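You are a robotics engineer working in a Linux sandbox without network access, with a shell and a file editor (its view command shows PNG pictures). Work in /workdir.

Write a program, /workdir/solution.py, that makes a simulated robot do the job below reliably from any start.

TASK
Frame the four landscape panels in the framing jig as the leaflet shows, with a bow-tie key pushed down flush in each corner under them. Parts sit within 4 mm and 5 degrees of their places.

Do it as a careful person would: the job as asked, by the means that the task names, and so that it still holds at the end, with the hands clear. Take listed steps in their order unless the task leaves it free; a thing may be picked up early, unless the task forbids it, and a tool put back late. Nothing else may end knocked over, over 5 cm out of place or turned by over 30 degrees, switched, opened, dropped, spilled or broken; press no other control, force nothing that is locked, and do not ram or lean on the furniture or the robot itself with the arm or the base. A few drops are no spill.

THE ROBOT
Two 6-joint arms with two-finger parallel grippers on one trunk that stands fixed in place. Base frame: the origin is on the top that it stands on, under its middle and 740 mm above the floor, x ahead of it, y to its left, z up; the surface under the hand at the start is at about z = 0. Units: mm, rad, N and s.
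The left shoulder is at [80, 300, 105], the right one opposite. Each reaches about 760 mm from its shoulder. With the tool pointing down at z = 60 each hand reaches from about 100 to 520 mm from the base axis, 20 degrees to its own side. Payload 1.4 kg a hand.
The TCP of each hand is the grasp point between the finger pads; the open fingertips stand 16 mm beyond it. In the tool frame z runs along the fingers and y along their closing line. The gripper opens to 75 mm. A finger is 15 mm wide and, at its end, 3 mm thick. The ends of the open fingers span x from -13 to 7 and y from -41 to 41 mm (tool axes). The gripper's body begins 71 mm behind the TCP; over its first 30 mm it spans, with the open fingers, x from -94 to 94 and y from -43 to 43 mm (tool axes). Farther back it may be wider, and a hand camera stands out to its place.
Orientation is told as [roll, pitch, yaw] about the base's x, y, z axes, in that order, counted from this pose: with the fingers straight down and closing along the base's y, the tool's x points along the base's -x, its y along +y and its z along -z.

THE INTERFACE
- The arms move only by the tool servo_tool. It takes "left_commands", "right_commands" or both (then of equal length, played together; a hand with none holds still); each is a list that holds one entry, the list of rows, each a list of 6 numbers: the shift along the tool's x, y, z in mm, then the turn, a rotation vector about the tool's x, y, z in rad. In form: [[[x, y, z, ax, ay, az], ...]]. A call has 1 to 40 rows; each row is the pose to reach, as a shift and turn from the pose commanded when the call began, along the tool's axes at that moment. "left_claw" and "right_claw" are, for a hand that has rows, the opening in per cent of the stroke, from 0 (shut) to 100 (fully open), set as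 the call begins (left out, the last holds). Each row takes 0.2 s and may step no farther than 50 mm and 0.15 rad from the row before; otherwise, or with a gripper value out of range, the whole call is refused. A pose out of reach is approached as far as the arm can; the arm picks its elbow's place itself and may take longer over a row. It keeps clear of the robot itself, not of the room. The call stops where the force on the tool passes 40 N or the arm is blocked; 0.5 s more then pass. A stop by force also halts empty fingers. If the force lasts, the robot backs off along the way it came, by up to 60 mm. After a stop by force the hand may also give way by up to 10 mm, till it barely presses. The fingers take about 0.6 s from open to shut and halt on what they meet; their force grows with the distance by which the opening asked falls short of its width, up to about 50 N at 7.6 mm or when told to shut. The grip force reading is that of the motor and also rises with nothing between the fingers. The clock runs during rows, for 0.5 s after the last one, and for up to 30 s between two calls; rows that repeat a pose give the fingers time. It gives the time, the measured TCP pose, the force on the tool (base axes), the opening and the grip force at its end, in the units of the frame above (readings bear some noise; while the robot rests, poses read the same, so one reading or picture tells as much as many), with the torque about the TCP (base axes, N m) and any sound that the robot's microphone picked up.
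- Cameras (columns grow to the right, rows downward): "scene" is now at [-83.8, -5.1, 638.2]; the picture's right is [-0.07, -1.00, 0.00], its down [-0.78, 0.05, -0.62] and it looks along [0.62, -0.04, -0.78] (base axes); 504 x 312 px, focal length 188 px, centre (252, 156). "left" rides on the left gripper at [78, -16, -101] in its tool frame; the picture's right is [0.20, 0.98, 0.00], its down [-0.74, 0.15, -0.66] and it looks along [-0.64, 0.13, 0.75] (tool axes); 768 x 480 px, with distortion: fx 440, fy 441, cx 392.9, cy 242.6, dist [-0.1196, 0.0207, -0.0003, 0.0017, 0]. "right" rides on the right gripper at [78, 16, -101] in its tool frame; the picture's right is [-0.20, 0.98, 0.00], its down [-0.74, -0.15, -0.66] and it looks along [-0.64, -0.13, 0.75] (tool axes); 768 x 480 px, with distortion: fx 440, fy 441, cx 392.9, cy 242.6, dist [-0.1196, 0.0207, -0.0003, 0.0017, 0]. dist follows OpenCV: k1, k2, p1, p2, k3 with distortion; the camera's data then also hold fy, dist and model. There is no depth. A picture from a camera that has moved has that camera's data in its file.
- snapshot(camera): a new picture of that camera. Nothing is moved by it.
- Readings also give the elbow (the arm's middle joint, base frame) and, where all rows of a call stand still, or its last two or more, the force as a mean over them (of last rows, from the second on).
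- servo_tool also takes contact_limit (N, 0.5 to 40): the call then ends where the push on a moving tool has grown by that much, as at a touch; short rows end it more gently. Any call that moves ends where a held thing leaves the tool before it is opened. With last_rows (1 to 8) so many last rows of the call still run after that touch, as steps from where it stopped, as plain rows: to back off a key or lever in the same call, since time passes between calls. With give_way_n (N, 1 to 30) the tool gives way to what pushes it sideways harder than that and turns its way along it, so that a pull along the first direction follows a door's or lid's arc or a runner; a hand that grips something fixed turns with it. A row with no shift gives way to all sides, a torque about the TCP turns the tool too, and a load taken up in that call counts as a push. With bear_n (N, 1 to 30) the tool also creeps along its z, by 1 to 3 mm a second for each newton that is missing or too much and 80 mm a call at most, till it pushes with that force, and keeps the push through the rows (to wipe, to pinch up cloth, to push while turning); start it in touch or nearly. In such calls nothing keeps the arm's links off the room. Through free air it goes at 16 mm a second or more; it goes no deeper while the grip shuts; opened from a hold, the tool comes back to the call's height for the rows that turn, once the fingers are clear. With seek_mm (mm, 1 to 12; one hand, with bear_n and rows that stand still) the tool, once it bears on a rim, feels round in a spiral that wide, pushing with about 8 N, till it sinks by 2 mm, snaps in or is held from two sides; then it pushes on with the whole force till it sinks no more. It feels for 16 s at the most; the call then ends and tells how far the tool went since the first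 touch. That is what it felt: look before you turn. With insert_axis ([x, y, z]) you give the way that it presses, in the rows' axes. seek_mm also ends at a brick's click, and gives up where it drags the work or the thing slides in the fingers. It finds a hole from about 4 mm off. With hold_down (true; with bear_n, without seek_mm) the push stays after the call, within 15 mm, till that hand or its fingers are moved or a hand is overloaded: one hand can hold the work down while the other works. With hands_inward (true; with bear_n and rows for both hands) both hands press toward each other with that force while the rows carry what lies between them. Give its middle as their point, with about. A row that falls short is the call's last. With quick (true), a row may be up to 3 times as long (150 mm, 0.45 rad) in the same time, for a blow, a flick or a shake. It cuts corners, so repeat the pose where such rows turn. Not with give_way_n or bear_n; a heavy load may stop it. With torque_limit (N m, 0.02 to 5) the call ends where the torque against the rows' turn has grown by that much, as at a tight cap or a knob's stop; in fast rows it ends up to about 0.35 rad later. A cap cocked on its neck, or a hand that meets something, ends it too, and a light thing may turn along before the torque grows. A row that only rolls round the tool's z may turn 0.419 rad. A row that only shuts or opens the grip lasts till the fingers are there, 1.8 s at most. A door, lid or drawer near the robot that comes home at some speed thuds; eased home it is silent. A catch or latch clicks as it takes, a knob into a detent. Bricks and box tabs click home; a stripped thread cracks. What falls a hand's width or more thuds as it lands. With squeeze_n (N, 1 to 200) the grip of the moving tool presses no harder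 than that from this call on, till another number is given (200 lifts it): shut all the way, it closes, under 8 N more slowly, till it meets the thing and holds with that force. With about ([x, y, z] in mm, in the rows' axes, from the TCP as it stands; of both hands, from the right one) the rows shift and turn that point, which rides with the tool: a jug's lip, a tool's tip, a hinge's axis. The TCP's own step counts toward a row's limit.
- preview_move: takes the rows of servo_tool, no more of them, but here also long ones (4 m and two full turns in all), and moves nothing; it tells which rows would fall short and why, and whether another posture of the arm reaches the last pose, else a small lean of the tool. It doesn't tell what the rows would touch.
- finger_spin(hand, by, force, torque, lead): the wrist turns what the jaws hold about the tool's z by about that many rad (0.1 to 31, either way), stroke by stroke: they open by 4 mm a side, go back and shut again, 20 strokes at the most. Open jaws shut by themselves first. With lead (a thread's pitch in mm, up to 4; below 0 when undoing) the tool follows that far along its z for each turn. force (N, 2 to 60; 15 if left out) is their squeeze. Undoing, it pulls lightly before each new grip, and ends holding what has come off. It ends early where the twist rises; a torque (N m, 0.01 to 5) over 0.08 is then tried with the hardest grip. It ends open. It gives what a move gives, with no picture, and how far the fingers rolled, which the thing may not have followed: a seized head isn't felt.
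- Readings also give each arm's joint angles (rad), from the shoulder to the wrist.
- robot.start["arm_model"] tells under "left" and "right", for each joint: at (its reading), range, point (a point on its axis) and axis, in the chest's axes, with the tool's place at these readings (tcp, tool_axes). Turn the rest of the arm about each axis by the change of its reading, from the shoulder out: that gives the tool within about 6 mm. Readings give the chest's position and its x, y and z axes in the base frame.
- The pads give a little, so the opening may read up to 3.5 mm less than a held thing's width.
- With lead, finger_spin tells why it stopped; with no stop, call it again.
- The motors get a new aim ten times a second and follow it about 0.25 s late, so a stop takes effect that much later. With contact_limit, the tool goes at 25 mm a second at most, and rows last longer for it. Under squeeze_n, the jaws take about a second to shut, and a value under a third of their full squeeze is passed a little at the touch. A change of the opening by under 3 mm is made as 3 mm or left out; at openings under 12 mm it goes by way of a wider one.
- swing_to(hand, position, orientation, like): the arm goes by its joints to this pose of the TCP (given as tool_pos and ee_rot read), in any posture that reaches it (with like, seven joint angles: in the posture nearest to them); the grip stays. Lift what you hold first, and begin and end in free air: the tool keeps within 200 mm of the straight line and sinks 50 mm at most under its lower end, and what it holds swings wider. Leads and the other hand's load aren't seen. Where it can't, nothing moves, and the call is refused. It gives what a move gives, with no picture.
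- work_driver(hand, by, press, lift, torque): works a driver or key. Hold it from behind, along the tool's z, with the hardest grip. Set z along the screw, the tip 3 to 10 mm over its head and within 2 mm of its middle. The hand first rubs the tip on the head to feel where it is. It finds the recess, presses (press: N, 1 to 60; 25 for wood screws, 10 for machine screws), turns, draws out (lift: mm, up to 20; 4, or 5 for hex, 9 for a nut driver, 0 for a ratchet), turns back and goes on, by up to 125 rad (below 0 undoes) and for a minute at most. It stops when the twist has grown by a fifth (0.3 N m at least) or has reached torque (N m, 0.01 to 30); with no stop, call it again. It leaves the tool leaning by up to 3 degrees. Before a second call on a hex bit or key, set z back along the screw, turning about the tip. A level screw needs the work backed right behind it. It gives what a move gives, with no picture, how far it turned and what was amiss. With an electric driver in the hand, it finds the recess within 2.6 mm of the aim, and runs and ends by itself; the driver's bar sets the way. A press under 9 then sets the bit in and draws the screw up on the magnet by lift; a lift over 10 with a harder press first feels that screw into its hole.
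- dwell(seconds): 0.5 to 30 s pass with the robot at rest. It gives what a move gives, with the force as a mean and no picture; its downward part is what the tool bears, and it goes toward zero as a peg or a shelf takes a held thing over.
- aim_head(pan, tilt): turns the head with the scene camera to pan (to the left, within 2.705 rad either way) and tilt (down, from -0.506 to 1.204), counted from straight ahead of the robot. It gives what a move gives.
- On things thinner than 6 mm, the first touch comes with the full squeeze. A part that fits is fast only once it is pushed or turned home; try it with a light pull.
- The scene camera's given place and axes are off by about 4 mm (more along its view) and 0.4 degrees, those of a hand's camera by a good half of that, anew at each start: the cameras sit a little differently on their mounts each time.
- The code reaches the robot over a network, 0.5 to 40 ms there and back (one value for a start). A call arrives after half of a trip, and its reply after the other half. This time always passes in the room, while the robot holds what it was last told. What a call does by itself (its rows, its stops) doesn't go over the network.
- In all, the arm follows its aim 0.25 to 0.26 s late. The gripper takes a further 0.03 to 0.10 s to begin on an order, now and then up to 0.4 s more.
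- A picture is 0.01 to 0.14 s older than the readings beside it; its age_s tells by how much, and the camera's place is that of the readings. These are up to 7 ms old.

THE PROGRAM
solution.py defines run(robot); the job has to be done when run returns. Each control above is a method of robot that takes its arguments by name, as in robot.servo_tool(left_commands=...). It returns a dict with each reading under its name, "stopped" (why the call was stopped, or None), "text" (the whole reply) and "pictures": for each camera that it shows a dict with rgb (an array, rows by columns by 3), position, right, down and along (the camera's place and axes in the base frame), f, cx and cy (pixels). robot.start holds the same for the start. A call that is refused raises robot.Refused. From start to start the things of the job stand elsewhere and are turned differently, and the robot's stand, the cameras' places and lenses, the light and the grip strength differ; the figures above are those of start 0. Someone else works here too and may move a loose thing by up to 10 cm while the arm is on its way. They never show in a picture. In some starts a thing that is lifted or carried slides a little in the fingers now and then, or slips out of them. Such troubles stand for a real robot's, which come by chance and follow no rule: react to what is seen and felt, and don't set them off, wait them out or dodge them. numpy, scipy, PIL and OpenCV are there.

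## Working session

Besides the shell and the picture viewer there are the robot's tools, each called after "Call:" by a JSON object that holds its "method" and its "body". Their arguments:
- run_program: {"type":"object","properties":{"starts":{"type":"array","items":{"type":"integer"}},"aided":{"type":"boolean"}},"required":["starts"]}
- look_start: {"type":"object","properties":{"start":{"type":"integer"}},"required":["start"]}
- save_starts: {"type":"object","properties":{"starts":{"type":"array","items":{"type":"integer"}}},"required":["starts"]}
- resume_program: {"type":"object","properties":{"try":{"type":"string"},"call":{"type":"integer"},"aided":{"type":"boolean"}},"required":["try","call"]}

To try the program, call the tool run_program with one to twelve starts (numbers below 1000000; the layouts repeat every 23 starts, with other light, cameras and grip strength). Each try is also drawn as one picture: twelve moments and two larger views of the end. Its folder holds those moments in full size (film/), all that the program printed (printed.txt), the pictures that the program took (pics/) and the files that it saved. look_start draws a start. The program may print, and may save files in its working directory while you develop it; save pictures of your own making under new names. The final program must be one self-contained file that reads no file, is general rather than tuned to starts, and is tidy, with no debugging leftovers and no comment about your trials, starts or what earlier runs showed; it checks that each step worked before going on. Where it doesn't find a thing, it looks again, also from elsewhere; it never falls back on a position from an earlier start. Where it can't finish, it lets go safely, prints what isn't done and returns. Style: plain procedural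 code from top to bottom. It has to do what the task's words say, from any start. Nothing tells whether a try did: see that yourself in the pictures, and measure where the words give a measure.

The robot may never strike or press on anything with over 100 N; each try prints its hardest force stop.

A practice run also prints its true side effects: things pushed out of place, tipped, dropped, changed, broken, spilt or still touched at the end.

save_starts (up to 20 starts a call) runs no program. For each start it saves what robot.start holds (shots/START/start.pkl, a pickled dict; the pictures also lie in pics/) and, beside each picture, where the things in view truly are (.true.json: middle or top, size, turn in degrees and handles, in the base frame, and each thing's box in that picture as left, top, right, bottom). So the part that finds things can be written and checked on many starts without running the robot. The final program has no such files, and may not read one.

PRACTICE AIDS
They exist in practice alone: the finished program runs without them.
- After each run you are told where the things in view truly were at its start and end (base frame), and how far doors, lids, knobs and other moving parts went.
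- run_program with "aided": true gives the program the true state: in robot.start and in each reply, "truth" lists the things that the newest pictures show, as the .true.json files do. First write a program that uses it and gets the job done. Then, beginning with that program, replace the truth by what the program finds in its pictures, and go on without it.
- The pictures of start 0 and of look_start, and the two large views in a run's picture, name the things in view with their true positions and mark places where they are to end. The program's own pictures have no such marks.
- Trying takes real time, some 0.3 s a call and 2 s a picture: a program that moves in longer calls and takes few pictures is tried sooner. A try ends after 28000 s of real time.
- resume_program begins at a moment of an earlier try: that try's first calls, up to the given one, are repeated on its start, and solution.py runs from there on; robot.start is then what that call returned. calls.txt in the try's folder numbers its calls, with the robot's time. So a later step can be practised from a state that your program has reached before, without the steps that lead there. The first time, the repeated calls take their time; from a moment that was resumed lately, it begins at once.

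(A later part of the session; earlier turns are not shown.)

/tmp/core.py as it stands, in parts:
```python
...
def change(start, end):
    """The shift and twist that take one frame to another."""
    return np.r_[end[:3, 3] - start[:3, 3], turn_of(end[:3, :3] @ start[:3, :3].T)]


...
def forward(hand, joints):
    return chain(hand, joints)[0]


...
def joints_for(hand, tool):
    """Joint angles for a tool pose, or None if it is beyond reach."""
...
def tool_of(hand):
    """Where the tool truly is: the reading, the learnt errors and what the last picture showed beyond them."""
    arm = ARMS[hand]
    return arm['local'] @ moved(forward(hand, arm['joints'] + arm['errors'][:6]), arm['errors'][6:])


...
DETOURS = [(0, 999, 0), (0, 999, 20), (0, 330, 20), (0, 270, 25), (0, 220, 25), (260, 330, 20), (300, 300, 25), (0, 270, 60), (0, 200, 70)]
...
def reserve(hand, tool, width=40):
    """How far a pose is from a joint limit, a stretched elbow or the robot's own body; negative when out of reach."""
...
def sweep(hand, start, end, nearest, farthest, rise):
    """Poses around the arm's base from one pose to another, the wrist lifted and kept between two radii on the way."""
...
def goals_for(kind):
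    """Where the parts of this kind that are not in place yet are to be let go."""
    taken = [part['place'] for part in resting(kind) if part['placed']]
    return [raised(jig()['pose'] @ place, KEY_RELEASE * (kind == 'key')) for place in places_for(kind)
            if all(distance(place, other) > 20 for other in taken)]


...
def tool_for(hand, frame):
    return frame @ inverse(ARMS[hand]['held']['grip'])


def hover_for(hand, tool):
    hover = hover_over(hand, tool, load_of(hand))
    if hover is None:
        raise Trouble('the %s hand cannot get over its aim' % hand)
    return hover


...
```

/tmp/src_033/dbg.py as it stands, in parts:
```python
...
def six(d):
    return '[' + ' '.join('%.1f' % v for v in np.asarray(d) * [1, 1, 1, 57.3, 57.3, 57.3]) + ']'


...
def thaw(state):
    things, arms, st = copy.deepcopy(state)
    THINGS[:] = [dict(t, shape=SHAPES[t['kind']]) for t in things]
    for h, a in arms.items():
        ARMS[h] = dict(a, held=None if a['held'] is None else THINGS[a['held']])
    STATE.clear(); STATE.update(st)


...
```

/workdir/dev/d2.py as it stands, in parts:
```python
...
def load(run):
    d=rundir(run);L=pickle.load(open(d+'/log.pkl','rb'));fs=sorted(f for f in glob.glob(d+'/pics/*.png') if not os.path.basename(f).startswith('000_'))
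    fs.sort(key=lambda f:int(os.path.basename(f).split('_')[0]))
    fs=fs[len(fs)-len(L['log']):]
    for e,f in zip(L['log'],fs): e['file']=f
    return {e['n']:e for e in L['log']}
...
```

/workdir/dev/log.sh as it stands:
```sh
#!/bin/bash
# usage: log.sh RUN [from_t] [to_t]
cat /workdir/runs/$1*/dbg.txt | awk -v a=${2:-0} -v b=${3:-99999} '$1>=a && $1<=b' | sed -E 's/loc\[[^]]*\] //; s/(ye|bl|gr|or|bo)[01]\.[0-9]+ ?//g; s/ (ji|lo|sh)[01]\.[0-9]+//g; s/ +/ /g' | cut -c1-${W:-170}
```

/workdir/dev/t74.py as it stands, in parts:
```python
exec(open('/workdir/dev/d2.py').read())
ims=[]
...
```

```bash
cd /workdir; W=260 dev/log.sh 033_start10 1450 1590; cat > /tmp/t.py <<'E'
exec(open('/workdir/dev/d2.py').read())
L=load('033_start10')
for n,e in L.items():
    if 730<n<900 and e['camera']=='left':
        a=e['state'][1]['left']; print(n,np.degrees(a['lag']),a['adrift'],six(change(a['command'],forward('left',a['joints']))))
E
python3 /tmp/t.py
```

```text
1450.3 look 729 r TRUE[-0.7 1.7 -0.1 t0 y1] | off[0.0 0.0 -0.0 -0.0 0.0 -0.0]
1450.3 DONE key 3 call 729
1450.3 PRINT there is no way to move the key part as it seems to lie
1453.8 look 731 r 
1453.8 PRINT there is no way to move the key part as it seems to lie
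1456.7 look 733 r 
1456.7 PLAN key [139. 302.] left relay [135. 0.] pitch 32 cost 14.0 open 42.545734869188614
1473.3 look 737 l 
1473.3 DONE key 3 call 737
1487.9 look 741 r 
1487.9 PLAN key [139. 302.] left relay [135. 0.] pitch 32 cost 15.4 open 31.43971516189275
1504.7 look 745 l ke0.72
1511.5 look 749 l 
1511.5 PRINT the key part cannot be seen from close by
1513.4 PRINT there is no way to move the key part as it seems to lie
1528.0 look 754 r 
1528.0 PLAN key [139. 302.] left relay [135. 0.] pitch 32 cost 17.8 open 36.979545683943556
1544.1 look 758 l ke0.68
1548.4 look 761 l 
1548.4 PRINT the key part cannot be seen from close by
1549.5 TEXT 762 left hand out of reach, approached as far as the arm can: row 2 (row 2: the arm would meet the robot's body; short by 6.0 mm and 0.0 rad)
1549.5 PRINT the left arm fell short of a pose
1551.8 PLAN key [137. 297.] left relay [135. 0.] pitch 23 cost 13.4 open 39.2337494793225
1555.8 look 767 l ke0.64
1560.1 look 770 l ke0.86
1562.8 look 772 l ke0.79
1569.2 look 776 l ke0.73
1572.7 look 779 l | held 0.24
1572.7 picked w 12.6 grip err [2.0 0.8 2.0 0.4 -1.0 -0.0]
1577.0 look 782 l | held 0.18
1585.7 TEXT 786 left hand out of reach, approached as far as the arm can: row 1 (row 1: the arm can't take that pose from this posture; short by 0.0 mm and 0.07 rad)
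1587.0 look 788 l ke0.77
1587.0 DONE key 3 call 788
1587.0 PLAN key [140. -3.] right final [ 382. -212.] pitch 26 cost 3.4 open 42
737 [-0.09 -0.47 -0.26  0.15 -0.32 -0.13] False [-1.6 2.9 0.6 0.1 0.5 -0.3]
745 [-0.09 -0.47 -0.26  0.15 -0.32 -0.13] False [-0.6 1.4 1.1 -0.2 0.6 -0.0]
749 [-0.13 -0.17 -0.02 -0.01 -0.07 -0.1 ] False [-0.2 -0.0 -0.3 -0.0 0.2 -0.2]
758 [-0.13 -0.17 -0.02 -0.01 -0.07 -0.1 ] False [-1.6 1.6 0.1 -0.2 0.5 -0.0]
761 [ 0.01 -0.23 -0.1   0.03  0.01 -0.13] False [-0.6 -0.7 -0.4 -0.2 0.3 0.2]
767 [0. 0. 0. 0. 0. 0.] False [0.3 0.2 0.3 0.1 -0.1 -0.1]
770 [-0.1   0.12 -0.1   0.05 -0.05 -0.08] False [-0.4 -0.2 -0.3 0.1 -0.0 -0.1]
772 [-0.01 -0.21  0.03  0.01 -0.05  0.01] False [-0.0 0.2 -0.2 -0.1 0.3 -0.0]
776 [ 0.2   0.46  1.18 -2.73  0.34  0.42] False [-2.6 -2.4 11.4 -1.3 1.1 -0.1]
779 [ 0.2   0.46  1.18 -2.73  0.34  0.42] False [-0.7 0.6 -3.0 0.3 -0.2 -0.3]
782 [ 0.2   0.46  1.18 -2.73  0.34  0.42] False [2.0 -0.0 4.6 -0.3 -0.4 -0.2]
788 [ 0.24  1.36  1.11 -0.85 -0.22  0.01] False [-1.9 6.7 -4.7 -3.1 -2.2 0.4]
859 [ 0.24  1.36  1.11 -0.85 -0.22  0.01] False [-2.4 4.3 -1.3 -2.9 -1.9 0.7]
863 [-0.79  2.86 -2.86  2.86 -1.67 -0.63] False [-2.4 3.8 2.4 -3.5 -2.3 0.1]
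866 [-0.95  2.86 -2.86  2.86 -1.96 -0.74] False [-1.5 3.2 2.9 -3.3 -2.5 0.1]
869 [-1.    2.86 -2.86  2.86 -1.97 -0.88] False [-1.9 3.5 1.8 -3.4 -2.4 0.3]
871 [-1.    2.86 -2.86  2.86 -1.97 -0.88] False [-0.2 1.1 8.3 -4.1 -2.5 0.6]
874 [-1.    2.86 -2.86  2.86 -1.97 -0.88] False [-2.7 8.0 -7.1 -2.2 -2.2 0.1]
876 [-1.    2.86 -2.86  2.86 -1.97 -0.88] False [-4.5 7.2 9.2 -3.4 -2.1 -0.2]
880 [ 0.26  2.86 -2.86  2.86  0.21 -0.07] False [-3.1 6.9 4.2 -3.1 -2.0 0.2]
884 [ 0.37  2.86 -2.86  2.86  0.35 -0.13] False [-4.2 7.5 4.2 -3.1 -1.7 0.5]
888 [ 0.36  2.86 -2.86  2.86  0.31 -0.11] False [-4.1 7.7 4.8 -3.1 -2.0 0.4]
890 [ 0.36  2.86 -2.86  2.86  0.31 -0.11] False [-6.9 7.7 16.5 -3.3 -1.6 -0.0]
895 [ 0.31  2.86 -2.86  2.86  0.19 -0.16] False [-2.7 6.6 3.4 -2.9 -2.2 0.4]
899 [ 0.39  2.86 -2.86  2.86  0.3  -0.07] False [-3.2 7.3 4.3 -2.9 -2.0 0.5]
```

```bash
cd /workdir; W=220 dev/log.sh 033_start0 1140 1270 | grep -v ease; echo; W=220 dev/log.sh 033_start18 1181 1700 | grep -v -e ease -e 'look'
```

```text
1146.6 look 537 l ke0.66
1146.6 DONE key 3 call 537
1146.6 PLAN key [114. 78.] right final [ 178. -205.] pitch 26 cost 3.5 open 42
1164.1 look 540 r ke0.69
1170.6 look 544 r ke0.74
1177.0 look 548 r ke0.73
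1180.0 look 551 r | held 0.71
1180.0 picked w 22.5 grip err [-0.2 -0.3 2.9 0.1 -0.0 -0.0]
1182.8 look 553 r | held 0.71 off[-0.7 1.3 49.7 0.5 -0.0 0.0]
1186.1 look 555 r | held 0.71 off[0.9 0.7 17.4 -0.3 -0.1 -0.1] TRUE[1.1 1.7 14.9 t1 y1]
1204.4 TEXT 556 the right tool went since the first touch: [-0.3, 0.4, -0.1]
1204.4 SEEK None F [-2.6, -1.8, 5.9]
1204.4 look 557 r | held 0.53 off[0.0 -1.8 5.3 -4.7 -0.3 0.6] TRUE[0.3 -0.4 1.9 t0 y1]
1206.6 TEXT 558 stopped in row 8 (right hand): the held thing left the tool; the commanded pose is now the measured one
1207.3 TRIAL 0 seek 0.2 1.2 1.5 r pitch 26 [ 179. -205.] noise [ 0.2 1.2 -0.4] h [5.3] TRUE[0.3 -0.4 1.9 t0 y1] took 22
1212.4 PRINT the key part has slipped out of the hand
1214.2 look 564 r 
1219.0 look 566 r
1219.0 PLAN key [ 187. -200.] left relay [110. 25.] pitch 130 cost 15.6 open 31.494548890736922
1239.8 look 570 l TRUE[1.2 3.1 11.9 t41 y-5]
1239.8 DONE key 3 call 570
1257.4 look 574 r 
1261.9 look 576 r
1261.9 PLAN key [ 187. -200.] left relay [110. 25.] pitch 130 cost 15.6 open 31.39351201041544

1181.7 DONE key 3 call 567
1181.7 PLAN key [ 142. -506.] right final [ 150. -187.] pitch 26 cost 1.7 open 42
1210.0 picked w 23.0 grip err [-0.1 -2.0 0.5 0.2 -0.0 0.0]
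1235.8 TRIAL 0 three 0.2 1.2 1.5 r pitch 26 [ 151. -186.] noise [-0.5 -0.6 0.4] h [6.9] TRUE[-0.4 0.5 8.9 t2 y0] took 16
1252.3 TRIAL 1 three 0.2 1.2 0 r pitch 25 [ 150. -187.] noise [ 0.2 -0.7 -0.6] h [6.9] TRUE[-0.4 0.5 8.9 t2 y0] took 13
1268.8 TRIAL 2 three 0.2 2.5 1.5 r pitch 25 [ 150. -187.] noise [-0.2 -0.1 -0.4] h [7.2] TRUE[-0.4 0.5 8.9 t2 y0] took 13
1289.6 TEXT 605 the right tool went since the first touch: [0.3, 0.1, -0.1]
1289.6 SEEK None F [0.1, 0.7, 6.0]
1292.7 TRIAL 3 seek 0.2 1.2 0 r pitch 25 [ 150. -188.] noise [-0.2 0.2 0. ] h [6.7] TRUE[-0.4 0.5 8.9 t3 y0] took 21
1309.3 TRIAL 4 three 0.2 1.2 0 r pitch 25 [ 151. -187.] noise [-1.2 0.7 -0.9] h [9.5] TRUE[0.1 2.7 12.9 t2 y0] took 14
1319.0 TEXT 617 the right tool went since the first touch: [1.2, 0.1, -5.0] / stopped in row 3 (right hand): it sank and bears again, or is held from two sides; the commanded pose is now the measured one
1319.0 SEEK stopped in row 3 (right hand): it sank and bears again, or is held from two sides; the commanded pose is now the measured one F [-0.2, 0.9, 0.4]
1322.0 TRIAL 5 seek 0.2 1.2 1.5 r pitch 25 [ 150. -187.] noise [-1. -0.4 -0.6] h [7.9] TRUE[-1.2 1.2 10.9 t2 y1] took 10
1338.7 TRIAL 6 three 0.2 1.2 0 r pitch 25 [ 150. -187.] noise [-0. 0.7 -0. ] h [6.4] TRUE[0.2 1.3 8.9 t2 y0] took 14
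1355.2 TRIAL 7 three 0.2 1.2 1.5 r pitch 25 [ 151. -187.] noise [-0.7 -0.2 0.2] h [6.4] TRUE[0.2 1.3 8.9 t2 y0] took 13
1430.8 PRINT the key does not go into its notches
1447.4 PLAN key [209. 77.] left final [ 150. -187.] pitch 26 cost 1.4 open 42
1482.5 picked w 22.7 grip err [0.2 -0.3 -0.2 0.4 0.0 -0.0]
1482.5 PRINT there is no way for the left arm
1497.7 PLAN key [110. 49.] left final [ 150. -187.] pitch 26 cost 5.4 open 42
1512.7 PRINT the grip on the key part missed
1514.0 PLAN key [110. 49.] right final [ 150. -187.] pitch 26 cost 7.4 open 42
1545.2 picked w 22.4 grip err [0.2 -1.6 1.2 -0.2 -0.0 0.0]
1623.0 PRINT the key does not go into its notches
1639.9 PLAN key [210. 77.] left final [ 150. -187.] pitch 26 cost 5.4 open 42
1672.2 picked w 22.7 grip err [0.1 1.2 -1.2 0.3 0.0 -0.0]
1672.2 PRINT there is no way for the left arm
1687.7 PLAN key [185. 75.] left final [ 150. -187.] pitch 26 cost 9.4 open 42
```

```bash
cd /workdir; W=220 dev/log.sh 033_start18 1355 1432; W=220 dev/log.sh 033_start18 1460 1500; W=220 dev/log.sh 033_start18 1545 1625 | head -30
```

```text
1355.2 ease [-1.8 1.7 20.1 0.2 -0.1 -3.5] aim [-1.5 1.5 21.0 0.0 0.0 -3.4] F [ 0. -0.2 -0.3]
1355.2 TRIAL 7 three 0.2 1.2 1.5 r pitch 25 [ 151. -187.] noise [-0.7 -0.2 0.2] h [6.4] TRUE[0.2 1.3 8.9 t2 y0] took 13
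1358.5 look 634 r | held 0.77 off[-3.5 2.7 20.8 11.0 6.3 0.2] TRUE[-2.6 1.1 22.9 t14 y1]
1361.2 ease [-1.4 4.9 12.8 11.9 6.3 -0.1] aim [-2.9 2.7 15.2 11.5 6.3 -0.0] F [-1.3 -0.9 -0.5]
1363.7 ease [2.9 -1.8 15.1 11.4 6.2 -0.1] aim [1.1 -1.3 15.2 11.5 6.3 -0.0] F [1.9 2.7 1.2]
1366.8 ease [3.1 -4.3 12.7 -1.1 -0.4 0.1] aim [0.5 -0.5 10.5 -0.0 0.0 0.0] F [0. 0.3 2.5]
1369.0 ease [2.3 -4.1 12.8 -0.7 -0.2 0.0] aim [0.0 0.0 10.2 -0.0 0.0 0.0] F [0.1 0. 1. ]
1369.0 look 639 r | held 0.51 off[1.8 -4.0 13.1 -0.7 -0.3 0.0] TRUE[2.1 -4.3 15.9 t1 y0]
1372.1 ease [2.3 -3.0 12.8 -0.8 -0.1 0.1] aim [0.0 -0.0 10.6 0.0 0.0 0.0] F [-0.6 0.3 3.3]
1372.1 look 641 r | held 0.51 off[2.0 -4.0 12.6 -0.9 -0.1 0.1] TRUE[2.7 -3.5 14.9 t1 y0]
1376.8 look 644 r | held 0.82 off[0.2 2.3 19.9 11.6 6.6 0.0] TRUE[0.9 2.0 20.9 t15 y1]
1379.5 look 646 r | held 0.79 off[-1.5 1.1 20.1 11.6 6.1 -0.3] TRUE[-0.4 0.5 20.9 t15 y1]
1382.2 ease [-1.1 3.8 14.5 11.6 6.3 0.1] aim [-1.9 1.7 15.2 11.5 6.3 0.0] F [-0.9 0. -0.1]
1384.7 ease [3.4 -3.1 16.4 11.1 5.8 0.1] aim [1.1 -1.3 15.2 11.5 6.3 0.0] F [-1.3 0.5 0.5]
1387.8 ease [3.6 -5.7 14.7 -1.4 -0.5 0.4] aim [0.5 -0.5 10.5 -0.0 -0.0 -0.0] F [1.4 1.3 3.3]
1389.9 ease [2.1 -3.6 14.6 -1.1 -0.3 0.3] aim [0.0 0.0 12.2 -0.0 -0.0 -0.0] F [ 0.7 -0.7 1.6]
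1389.9 look 651 r | held 0.52 off[2.1 -4.0 14.6 -1.1 -0.5 0.2] TRUE[2.0 -2.9 15.9 t1 y0]
1393.1 ease [2.0 -3.1 14.2 -1.0 -0.3 0.3] aim [0.0 0.0 12.1 0.0 -0.0 0.0] F [0.1 0.3 4. ]
1393.1 look 653 r | held 0.48 off[1.7 -3.3 14.6 -0.9 -0.3 0.3] TRUE[2.0 -2.9 14.9 t1 y1]
1397.7 look 656 r | held 0.82 off[-3.6 5.2 20.0 11.4 6.6 -0.1] TRUE[-2.1 4.6 20.9 t15 y1]
1400.4 ease [-3.0 4.9 15.2 11.6 6.2 0.0] aim [-3.9 3.7 15.2 11.5 6.3 -0.0] F [0.2 0.7 0.6]
1402.9 ease [2.2 -4.5 16.6 10.9 6.0 0.3] aim [1.1 -1.3 15.2 11.5 6.3 -0.0] F [-0.2 0.8 0.8]
1406.0 ease [2.3 -6.3 14.8 -1.4 -0.2 0.4] aim [0.5 -0.5 10.5 -0.0 0.0 -0.0] F [-0.2 -0.8 2.6]
1408.1 ease [1.0 -4.1 14.7 -1.2 -0.3 0.3] aim [0.0 0.0 12.3 -0.0 0.0 -0.0] F [-0.4 -1.4 1.5]
1408.1 look 661 r | held 0.54 off[1.0 -4.5 15.2 -1.2 -0.3 0.3] TRUE[0.5 -3.0 15.9 t1 y1]
1411.3 ease [1.7 -3.1 14.8 -0.6 -0.3 0.2] aim [-0.0 -0.0 12.7 -0.0 0.0 -0.0] F [-1.6 -0.5 5. ]
1411.3 look 663 r | held 0.49 off[0.8 -3.5 14.9 -0.7 -0.2 0.3] TRUE[1.2 -2.2 15.9 t1 y1]
1416.0 look 666 r | held 0.79 off[-2.1 2.4 20.2 11.4 6.1 -0.2] TRUE[-1.3 2.6 20.9 t14 y1]
1418.7 ease [-2.6 4.4 15.3 11.6 6.2 0.2] aim [-2.9 2.7 15.2 11.5 6.3 -0.0] F [-0.2 0. 1.1]
1421.2 ease [2.8 -4.3 16.8 10.7 5.9 0.3] aim [1.1 -1.3 15.2 11.5 6.3 -0.0] F [0.3 1.7 2.1]
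1424.3 ease [2.2 -5.5 15.0 -1.3 -0.3 0.4] aim [0.5 -0.5 10.5 -0.0 0.0 0.0] F [0.4 0.7 3.5]
1426.4 ease [1.4 -4.7 14.8 -0.9 -0.3 0.5] aim [0.0 -0.0 12.5 -0.0 0.0 0.0] F [-1.1 -1.6 2. ]
1426.4 look 671 r | held 0.54 off[1.6 -4.7 15.0 -0.9 -0.3 0.3] TRUE[1.3 -3.6 15.9 t1 y1]
1429.5 ease [1.0 -2.0 14.8 -0.8 -0.1 0.4] aim [0.0 -0.0 12.5 -0.0 0.0 0.0] F [2.4 1.7 3.7]
1429.5 look 673 r | held 0.51 off[1.2 -2.5 14.8 -0.6 -0.3 0.5] TRUE[1.1 -0.8 15.9 t1 y1]
1430.8 PRINT the key does not go into its notches
1431.7 look 676 r | held 0.60 off[1.0 0.9 49.8 0.7 -0.1 0.6]
1466.9 look 687 l ke0.90
1473.3 look 691 l ke0.85
1479.5 look 695 l ke0.69
1482.5 look 698 l | held 0.82
1482.5 picked w 22.7 grip err [0.2 -0.3 -0.2 0.4 0.0 -0.0]
1482.5 PRINT there is no way for the left arm
1482.5 look 699 l | held 0.82
1490.5 look 701 l | held 0.80
1497.7 look 706 l ke0.80
1497.7 PLAN key [110. 49.] left final [ 150. -187.] pitch 26 cost 5.4 open 42
1545.2 look 730 r | held 0.88
1545.2 picked w 22.4 grip err [0.2 -1.6 1.2 -0.2 -0.0 0.0]
1547.5 look 732 r | held 0.88 off[-2.4 -2.0 51.2 0.3 -0.0 -0.4]
1553.5 look 735 r | held 0.78 off[-2.0 3.0 19.7 11.4 6.5 0.5] TRUE[-1.4 4.0 17.9 t13 y1]
1556.2 ease [-1.5 4.8 17.3 11.8 6.2 0.1] aim [-2.9 2.7 15.2 11.5 6.3 -0.0] F [0.7 0.9 3.8]
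1558.7 ease [2.3 -2.8 18.2 11.2 6.1 0.2] aim [1.1 -1.3 15.2 11.5 6.3 -0.0] F [1.8 2. 4. ]
1561.8 ease [2.0 -2.7 16.6 -0.4 0.2 0.2] aim [0.5 -0.5 10.5 -0.0 -0.0 -0.0] F [3.1 3.4 7. ]
1563.9 ease [1.9 -2.4 16.9 -0.7 -0.2 0.0] aim [0.0 -0.0 14.1 -0.0 -0.0 -0.0] F [1.9 1.7 3.6]
1563.9 look 740 r | held 0.71 off[1.9 -2.7 17.3 -0.9 -0.3 -0.2] TRUE[2.5 -0.7 14.9 t1 y0]
1567.0 ease [2.0 -2.3 17.0 -0.5 -0.3 0.1] aim [-0.0 0.0 14.8 0.0 -0.0 -0.0] F [-0.5 -0.3 3.3]
1567.0 look 742 r | held 0.83 off[1.8 -2.5 17.3 -0.5 -0.2 0.1] TRUE[2.5 -0.7 14.9 t1 y0]
1571.6 look 745 r | held 0.68 off[-0.9 1.5 19.5 11.3 6.2 0.2] TRUE[0.2 1.3 19.9 t13 y1]
1574.3 ease [-1.2 3.2 15.3 11.9 6.1 0.2] aim [-1.9 1.7 15.2 11.5 6.3 -0.0] F [-0.1 -1.3 0. ]
1576.8 ease [2.0 -2.5 16.6 11.2 5.9 0.2] aim [1.1 -1.3 15.2 11.5 6.3 -0.0] F [2.3 1.5 3. ]
1579.9 ease [2.3 -2.9 14.9 -0.6 -0.1 0.5] aim [0.5 -0.5 10.5 -0.0 -0.0 -0.0] F [1.1 0.6 3.8]
1582.0 ease [2.1 -2.5 15.0 -0.4 -0.4 0.3] aim [-0.0 -0.0 12.4 -0.0 -0.0 -0.0] F [0.1 0.2 3.4]
1582.0 look 750 r | held 0.81 off[2.0 -2.3 15.2 -0.4 -0.4 0.1] TRUE[1.9 -1.5 14.9 t1 y0]
1585.2 ease [1.5 -2.1 14.9 -0.5 -0.4 0.4] aim [-0.0 0.0 12.7 0.0 -0.0 -0.0] F [ 0.1 -0.8 3.8]
1585.2 look 752 r | held 0.79 off[2.0 -2.3 15.2 -0.6 -0.4 0.2] TRUE[1.9 -1.5 14.9 t1 y0]
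1589.8 look 755 r | held 0.59 off[-4.4 3.9 20.6 11.6 6.3 0.4] TRUE[-3.4 3.1 20.9 t13 y1]
1592.5 ease [-3.5 5.8 15.6 11.9 6.2 0.1] aim [-3.9 3.7 15.2 11.5 6.3 -0.0] F [0.3 0.5 0.8]
1595.0 ease [2.6 -2.2 16.7 11.3 6.0 0.1] aim [1.1 -1.3 15.2 11.5 6.3 -0.0] F [0.3 3. 1.2]
1598.2 ease [2.7 -2.8 14.8 -0.7 -0.1 -0.1] aim [0.5 -0.5 10.5 0.0 -0.0 0.0] F [ 0.4 -0.5 3.8]
1600.3 ease [1.7 -2.4 14.8 -0.8 -0.3 -0.1] aim [0.0 0.0 12.3 0.0 -0.0 0.0] F [-0.7 -1. 2.5]
1600.3 look 760 r | held 0.67 off[2.2 -2.3 15.0 -0.8 -0.4 -0.3] TRUE[1.9 -1.5 14.9 t1 y0]
1603.4 ease [2.2 -1.6 14.7 -0.6 -0.6 0.4] aim [-0.0 -0.0 12.5 0.0 0.0 0.0] F [ 1.7 -0.8 4.4]
1603.4 look 762 r | held 0.79 off[2.0 -2.2 15.0 -0.9 -0.4 0.4] TRUE[1.9 -1.5 14.9 t2 y0]
1608.0 look 765 r | held 0.57 off[-2.6 3.6 19.9 11.4 6.3 0.3] TRUE[-2.0 3.2 19.9 t13 y1]
1610.7 ease [-3.1 4.7 15.3 12.2 6.2 0.0] aim [-2.9 2.7 15.2 11.5 6.3 -0.0] F [ 0.3 -0.1 1. ]
1613.2 ease [2.6 -2.8 16.4 11.4 6.0 0.2] aim [1.1 -1.3 15.2 11.5 6.3 -0.0] F [0. 2.9 2.3]
```

```bash
cd /workdir; cat > /tmp/t.py <<'E'
exec(open('/workdir/dev/d2.py').read())
L=load('033_start18')
thaw(L[699]['state'])
hand='left'
g=goals_for('key')[0]
tool=tool_for(hand,g); hv=hover_for(hand,tool)
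print(tool_of(hand).round(2), hv.round(2), reserve(hand,tool),reserve(hand,hv))
for d in DETOURS:
    ps=sweep(hand,tool_of(hand),hv,*d)
    print(d,np.array([reserve(hand,p,23) for p in ps]))
    print([None if joints_for(hand,p) is None else joints_for(hand,p).round(1).tolist() for p in ps[::3]]) if d==DETOURS[0] else 0
E
python3 /tmp/t.py
```

```text
[[  0.9    0.     0.44 203.23]
 [  0.01  -1.    -0.    74.98]
 [  0.44   0.01  -0.9   91.79]
 [  0.     0.     0.     1.  ]] [[  -0.69   -0.65   -0.33  154.85]
 [  -0.59    0.76   -0.28 -183.14]
 [   0.43    0.     -0.9    92.11]
 [   0.      0.      0.      1.  ]] 0.15471187518900975 0.15471187518900975
(0, 999, 0) [ 0.5   0.46  0.4   0.34  0.29  0.24  0.19  0.15  0.11  0.08  0.05  0.03  0.01  0.   -0.   -0.    0.    0.01  0.03  0.05  0.08  0.12  0.16  0.21  0.26  0.31  0.29  0.15]
[[1.4, -0.1, 2.2, 1.0, 2.0, -1.6], [1.4, 0.0, 2.1, 1.2, 2.0, -1.2], [1.4, 0.2, 1.9, 1.4, 1.9, -0.8], [1.3, 0.3, 1.8, 1.5, 1.8, -0.4], [1.3, 0.4, 1.7, 1.5, 1.6, -0.0], [1.3, 0.5, 1.6, 1.6, 1.4, 0.3], [1.2, 0.5, 1.4, 1.5, 1.3, 0.7], [1.2, 0.6, 1.3, 1.4, 1.2, 1.1], [1.2, 0.6, 1.3, 1.3, 1.1, 1.5], [1.2, 0.7, 1.2, 1.1, 1.1, 1.9]]
(0, 999, 20) [ 0.35  0.43  0.37  0.32  0.26  0.21  0.16  0.11  0.07  0.04  0.   -0.02 -0.04 -0.06 -0.07 -0.08 -0.08 -0.07 -0.06 -0.04 -0.02  0.01  0.05  0.09  0.13  0.18  0.23  0.28  0.15  0.15]
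(0, 330, 20) [ 0.35  0.43  0.37  0.31  0.26  0.21  0.16  0.12  0.09  0.06  0.04  0.02  0.   -0.   -0.01 -0.    0.01  0.02  0.05  0.07  0.11  0.15  0.2   0.23  0.27  0.33  0.42  0.29  0.15  0.15  0.15  0.15]
(0, 270, 25) [ 0.35  0.41  0.35  0.29  0.24  0.19  0.14  0.1   0.07  0.04  0.02  0.   -0.01 -0.01 -0.01 -0.01  0.01  0.02  0.05  0.08  0.11  0.15  0.2   0.23  0.2   0.22  0.25  0.29  0.15  0.15  0.15  0.15  0.15  0.15]
(0, 220, 25) [ 0.35  0.4   0.34  0.28  0.23  0.18  0.14  0.1   0.07  0.04  0.02  0.   -0.01 -0.01 -0.01 -0.    0.01  0.02  0.05  0.08  0.11  0.15  0.19  0.24  0.3   0.28  0.26  0.27  0.15  0.15  0.15  0.15  0.15  0.15  0.15]
(260, 330, 20) [ 0.35  0.44  0.38  0.32  0.26  0.21  0.16  0.12  0.08  0.05  0.02  0.   -0.01 -0.02 -0.02 -0.01 -0.    0.01  0.04  0.06  0.1   0.14  0.19  0.24  0.28  0.35  0.42  0.29  0.15  0.15  0.15  0.15]
(300, 300, 25) [ 0.35  0.35  0.41  0.35  0.28  0.23  0.17  0.12  0.08  0.04  0.01 -0.01 -0.03 -0.04 -0.04 -0.04 -0.04 -0.02 -0.    0.02  0.05  0.09  0.13  0.18  0.22  0.25  0.28  0.34  0.29  0.15  0.15  0.15  0.15  0.15]
(0, 270, 60) [ 0.35  0.32  0.26  0.21  0.15  0.1   0.05  0.   -0.04 -0.07 -0.1  -0.12 -0.14 -0.15 -0.15 -0.15 -0.14 -0.13 -0.12 -0.09 -0.06 -0.03  0.01  0.06  0.11  0.17  0.23  0.29  0.29  0.15  0.15  0.15  0.15  0.15  0.15]
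(0, 200, 70) [ 0.35  0.26  0.2   0.14  0.09  0.03 -0.01 -0.06 -0.09 -0.12 -0.15 -0.17 -0.19 -0.2  -0.2  -0.2  -0.2  -0.18 -0.17 -0.14 -0.12 -0.08 -0.05 -0.    0.05  0.1   0.15  0.21  0.26  0.15  0.15  0.15  0.15  0.15  0.15  0.15
  0.15]
```

```bash
cd /workdir; awk '$1<160' runs/033_start19/dbg.txt | grep -v ease | cut -c1-170
```

```text
   4.8 mount left True [-1.7 -0.3 -1.8 -0.1 -0.0 0.1]
   9.7 mount right True [-0.5 2.0 -1.8 0.1 -0.1 -0.1]
  10.9 survey 6 ji(307,-144,90) gr(346,-502,177) ye(255,189,13) or(263,-502,-179) bl(343,215,3) lo(312,-359,-180) sh(428,-513,91) sh(467,210,124) lo(309,71,0) bo(306,184,
  27.1 look 8 l loc[0.0 0.1 -0.0 0.0 -0.0 0.0] lo0.94
  31.6 look 10 l loc[0.2 -0.5 -0.1 0.1 -0.0 -0.1] ji0.78 ye0.92 bl0.96 sh0.89 lo0.93 bo0.74
  35.6 look 12 l loc[-0.1 -0.6 -0.0 -0.2 0.0 -0.0] ji0.80 ye0.93 bl0.94 lo0.94 bo0.86
  39.3 look 14 l loc[1.5 -1.0 -0.6 -0.2 -0.2 -0.1] ye0.88 lo0.83 bo0.87
  44.0 look 16 l loc[0.1 0.8 -0.6 0.5 -0.4 0.1] ji0.84 ye0.95 bl0.94 lo0.90 bo0.88 ke0.81
  59.8 look 19 r loc[-0.0 0.1 -0.2 0.1 -0.0 -0.0] lo0.96 bo0.88
  65.2 look 21 r loc[-0.2 -0.0 -0.2 -0.1 -0.1 0.0] ye0.85 bl0.91 bo0.90 ke0.84 ke0.81
  68.7 look 23 r loc[-0.3 0.3 0.7 0.4 -0.3 -0.1] ji0.87 lo0.85
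  73.9 look 25 r loc[0.7 -0.4 0.2 -0.0 -0.3 -0.0] bo0.86
  79.0 look 27 r loc[-0.0 1.6 0.7 0.2 -0.1 0.1] gr0.90 or0.94 lo0.90 bo0.73 ke0.83
  82.2 look 29 r loc[0.2 0.2 1.2 0.1 -0.5 0.0] gr0.94 or0.94 lo0.86 sh0.91 bo0.79 ke0.63 ke0.84
  84.9 look 31 r loc[0.8 0.3 1.3 -0.2 -0.6 0.0] gr0.93 or0.90 bo0.80 ke0.80 ke0.78
  84.9 PLAN long [ 316. -364.] right final [ 242. -148.] pitch 9 cost 0.1 open 27.8
  88.4 look 33 r loc[-0.7 -0.9 0.6 0.0 -0.1 -0.3] gr0.95 or0.94 lo0.89 sh0.92 bo0.93
  95.1 look 37 r loc[-0.3 0.1 0.3 0.1 -0.1 -0.1] gr0.95 or0.93 lo0.90 sh0.93
  96.7 look 39 r loc[0.0 0.3 0.6 0.1 -0.1 0.0] gr0.95 or0.92 lo0.90 sh0.89
  99.8 look 42 r loc[-0.1 0.0 0.3 0.1 0.0 -0.1] gr0.91 or0.90 sh0.94 bo0.90 | held 0.89
  99.8 picked w 9.6 grip err [-1.0 0.1 -1.8 0.0 -0.1 -0.0]
 103.3 look 44 r loc[0.7 -0.7 0.6 0.0 -0.2 -0.1] lo0.84 | held 0.89 off[0.8 -1.2 52.5 -0.6 0.1 -0.2]
 108.9 look 47 r loc[0.4 0.2 0.3 0.1 -0.2 0.0] lo0.82 | held 0.89 off[-1.4 3.5 21.2 -0.1 0.0 0.2] TRUE[-4.0 74.1 20.4 t0 y-1]
 113.4 look 50 r loc[0.4 0.2 0.3 0.1 -0.2 0.0]  | held 0.90 off[1.3 3.2 0.9 0.0 0.2 -0.0] TRUE[-1.0 74.0 0.4 t0 y-1]
 119.8 look 54 r loc[0.1 -0.1 0.2 0.0 -0.0 -0.0] lo0.89 TRUE[-1.1 68.0 0.4 t0 y-1] | off[0.2 -3.6 0.5 -0.5 -0.0 -0.4]
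 127.3 look 59 r loc[-0.0 -0.0 0.1 0.0 0.0 0.0] lo0.90 TRUE[-0.1 68.0 0.4 t0 y-1] | off[1.0 -3.8 0.4 -0.5 0.0 -0.2]
 135.1 look 64 r loc[-0.1 -0.0 0.0 0.0 0.0 0.0] lo0.92 TRUE[-0.1 67.0 0.4 t0 y-1] | off[1.6 -4.2 0.3 -0.5 -0.0 -0.5]
 142.8 look 69 r loc[-0.0 -0.1 -0.0 -0.0 0.0 -0.0] lo0.92 TRUE[-0.1 67.0 0.4 t0 y-1] | off[0.9 -4.6 0.3 -0.5 -0.1 -0.3]
 148.3 look 74 r loc[0.1 -0.2 0.1 0.0 -0.1 -0.0] lo0.92 lo0.94 ke0.55 TRUE[-0.1 68.0 0.4 t0 y-1] | off[1.2 -3.5 0.8 -0.3 -0.0 -0.2]
 150.5 look 76 r loc[-0.1 0.0 -0.0 0.0 0.0 0.0] lo0.91 bo0.85 bo0.85 TRUE[-0.1 68.0 0.4 t0 y-1] | off[1.6 -3.0 0.6 -0.2 -0.2 -0.8]
 152.5 look 78 r loc[0.0 0.0 0.0 0.0 -0.0 -0.0] lo0.95 TRUE[-0.1 68.0 0.4 t0 y-1] | off[1.7 -3.6 0.3 -0.3 -0.1 -0.5]
 152.5 DONE long 0 call 78
 152.5 PLAN long [ 237. -150.] right final [ 241. -148.] pitch 9 cost 0.1 open 27.8
 154.2 look 80 r loc[0.2 -0.7 -0.2 -0.1 -0.1 -0.1] lo0.92 lo0.91 TRUE[-0.1 68.0 0.4 t0 y-1] | off[1.4 -3.5 1.0 -0.3 -0.1 -0.4]
```

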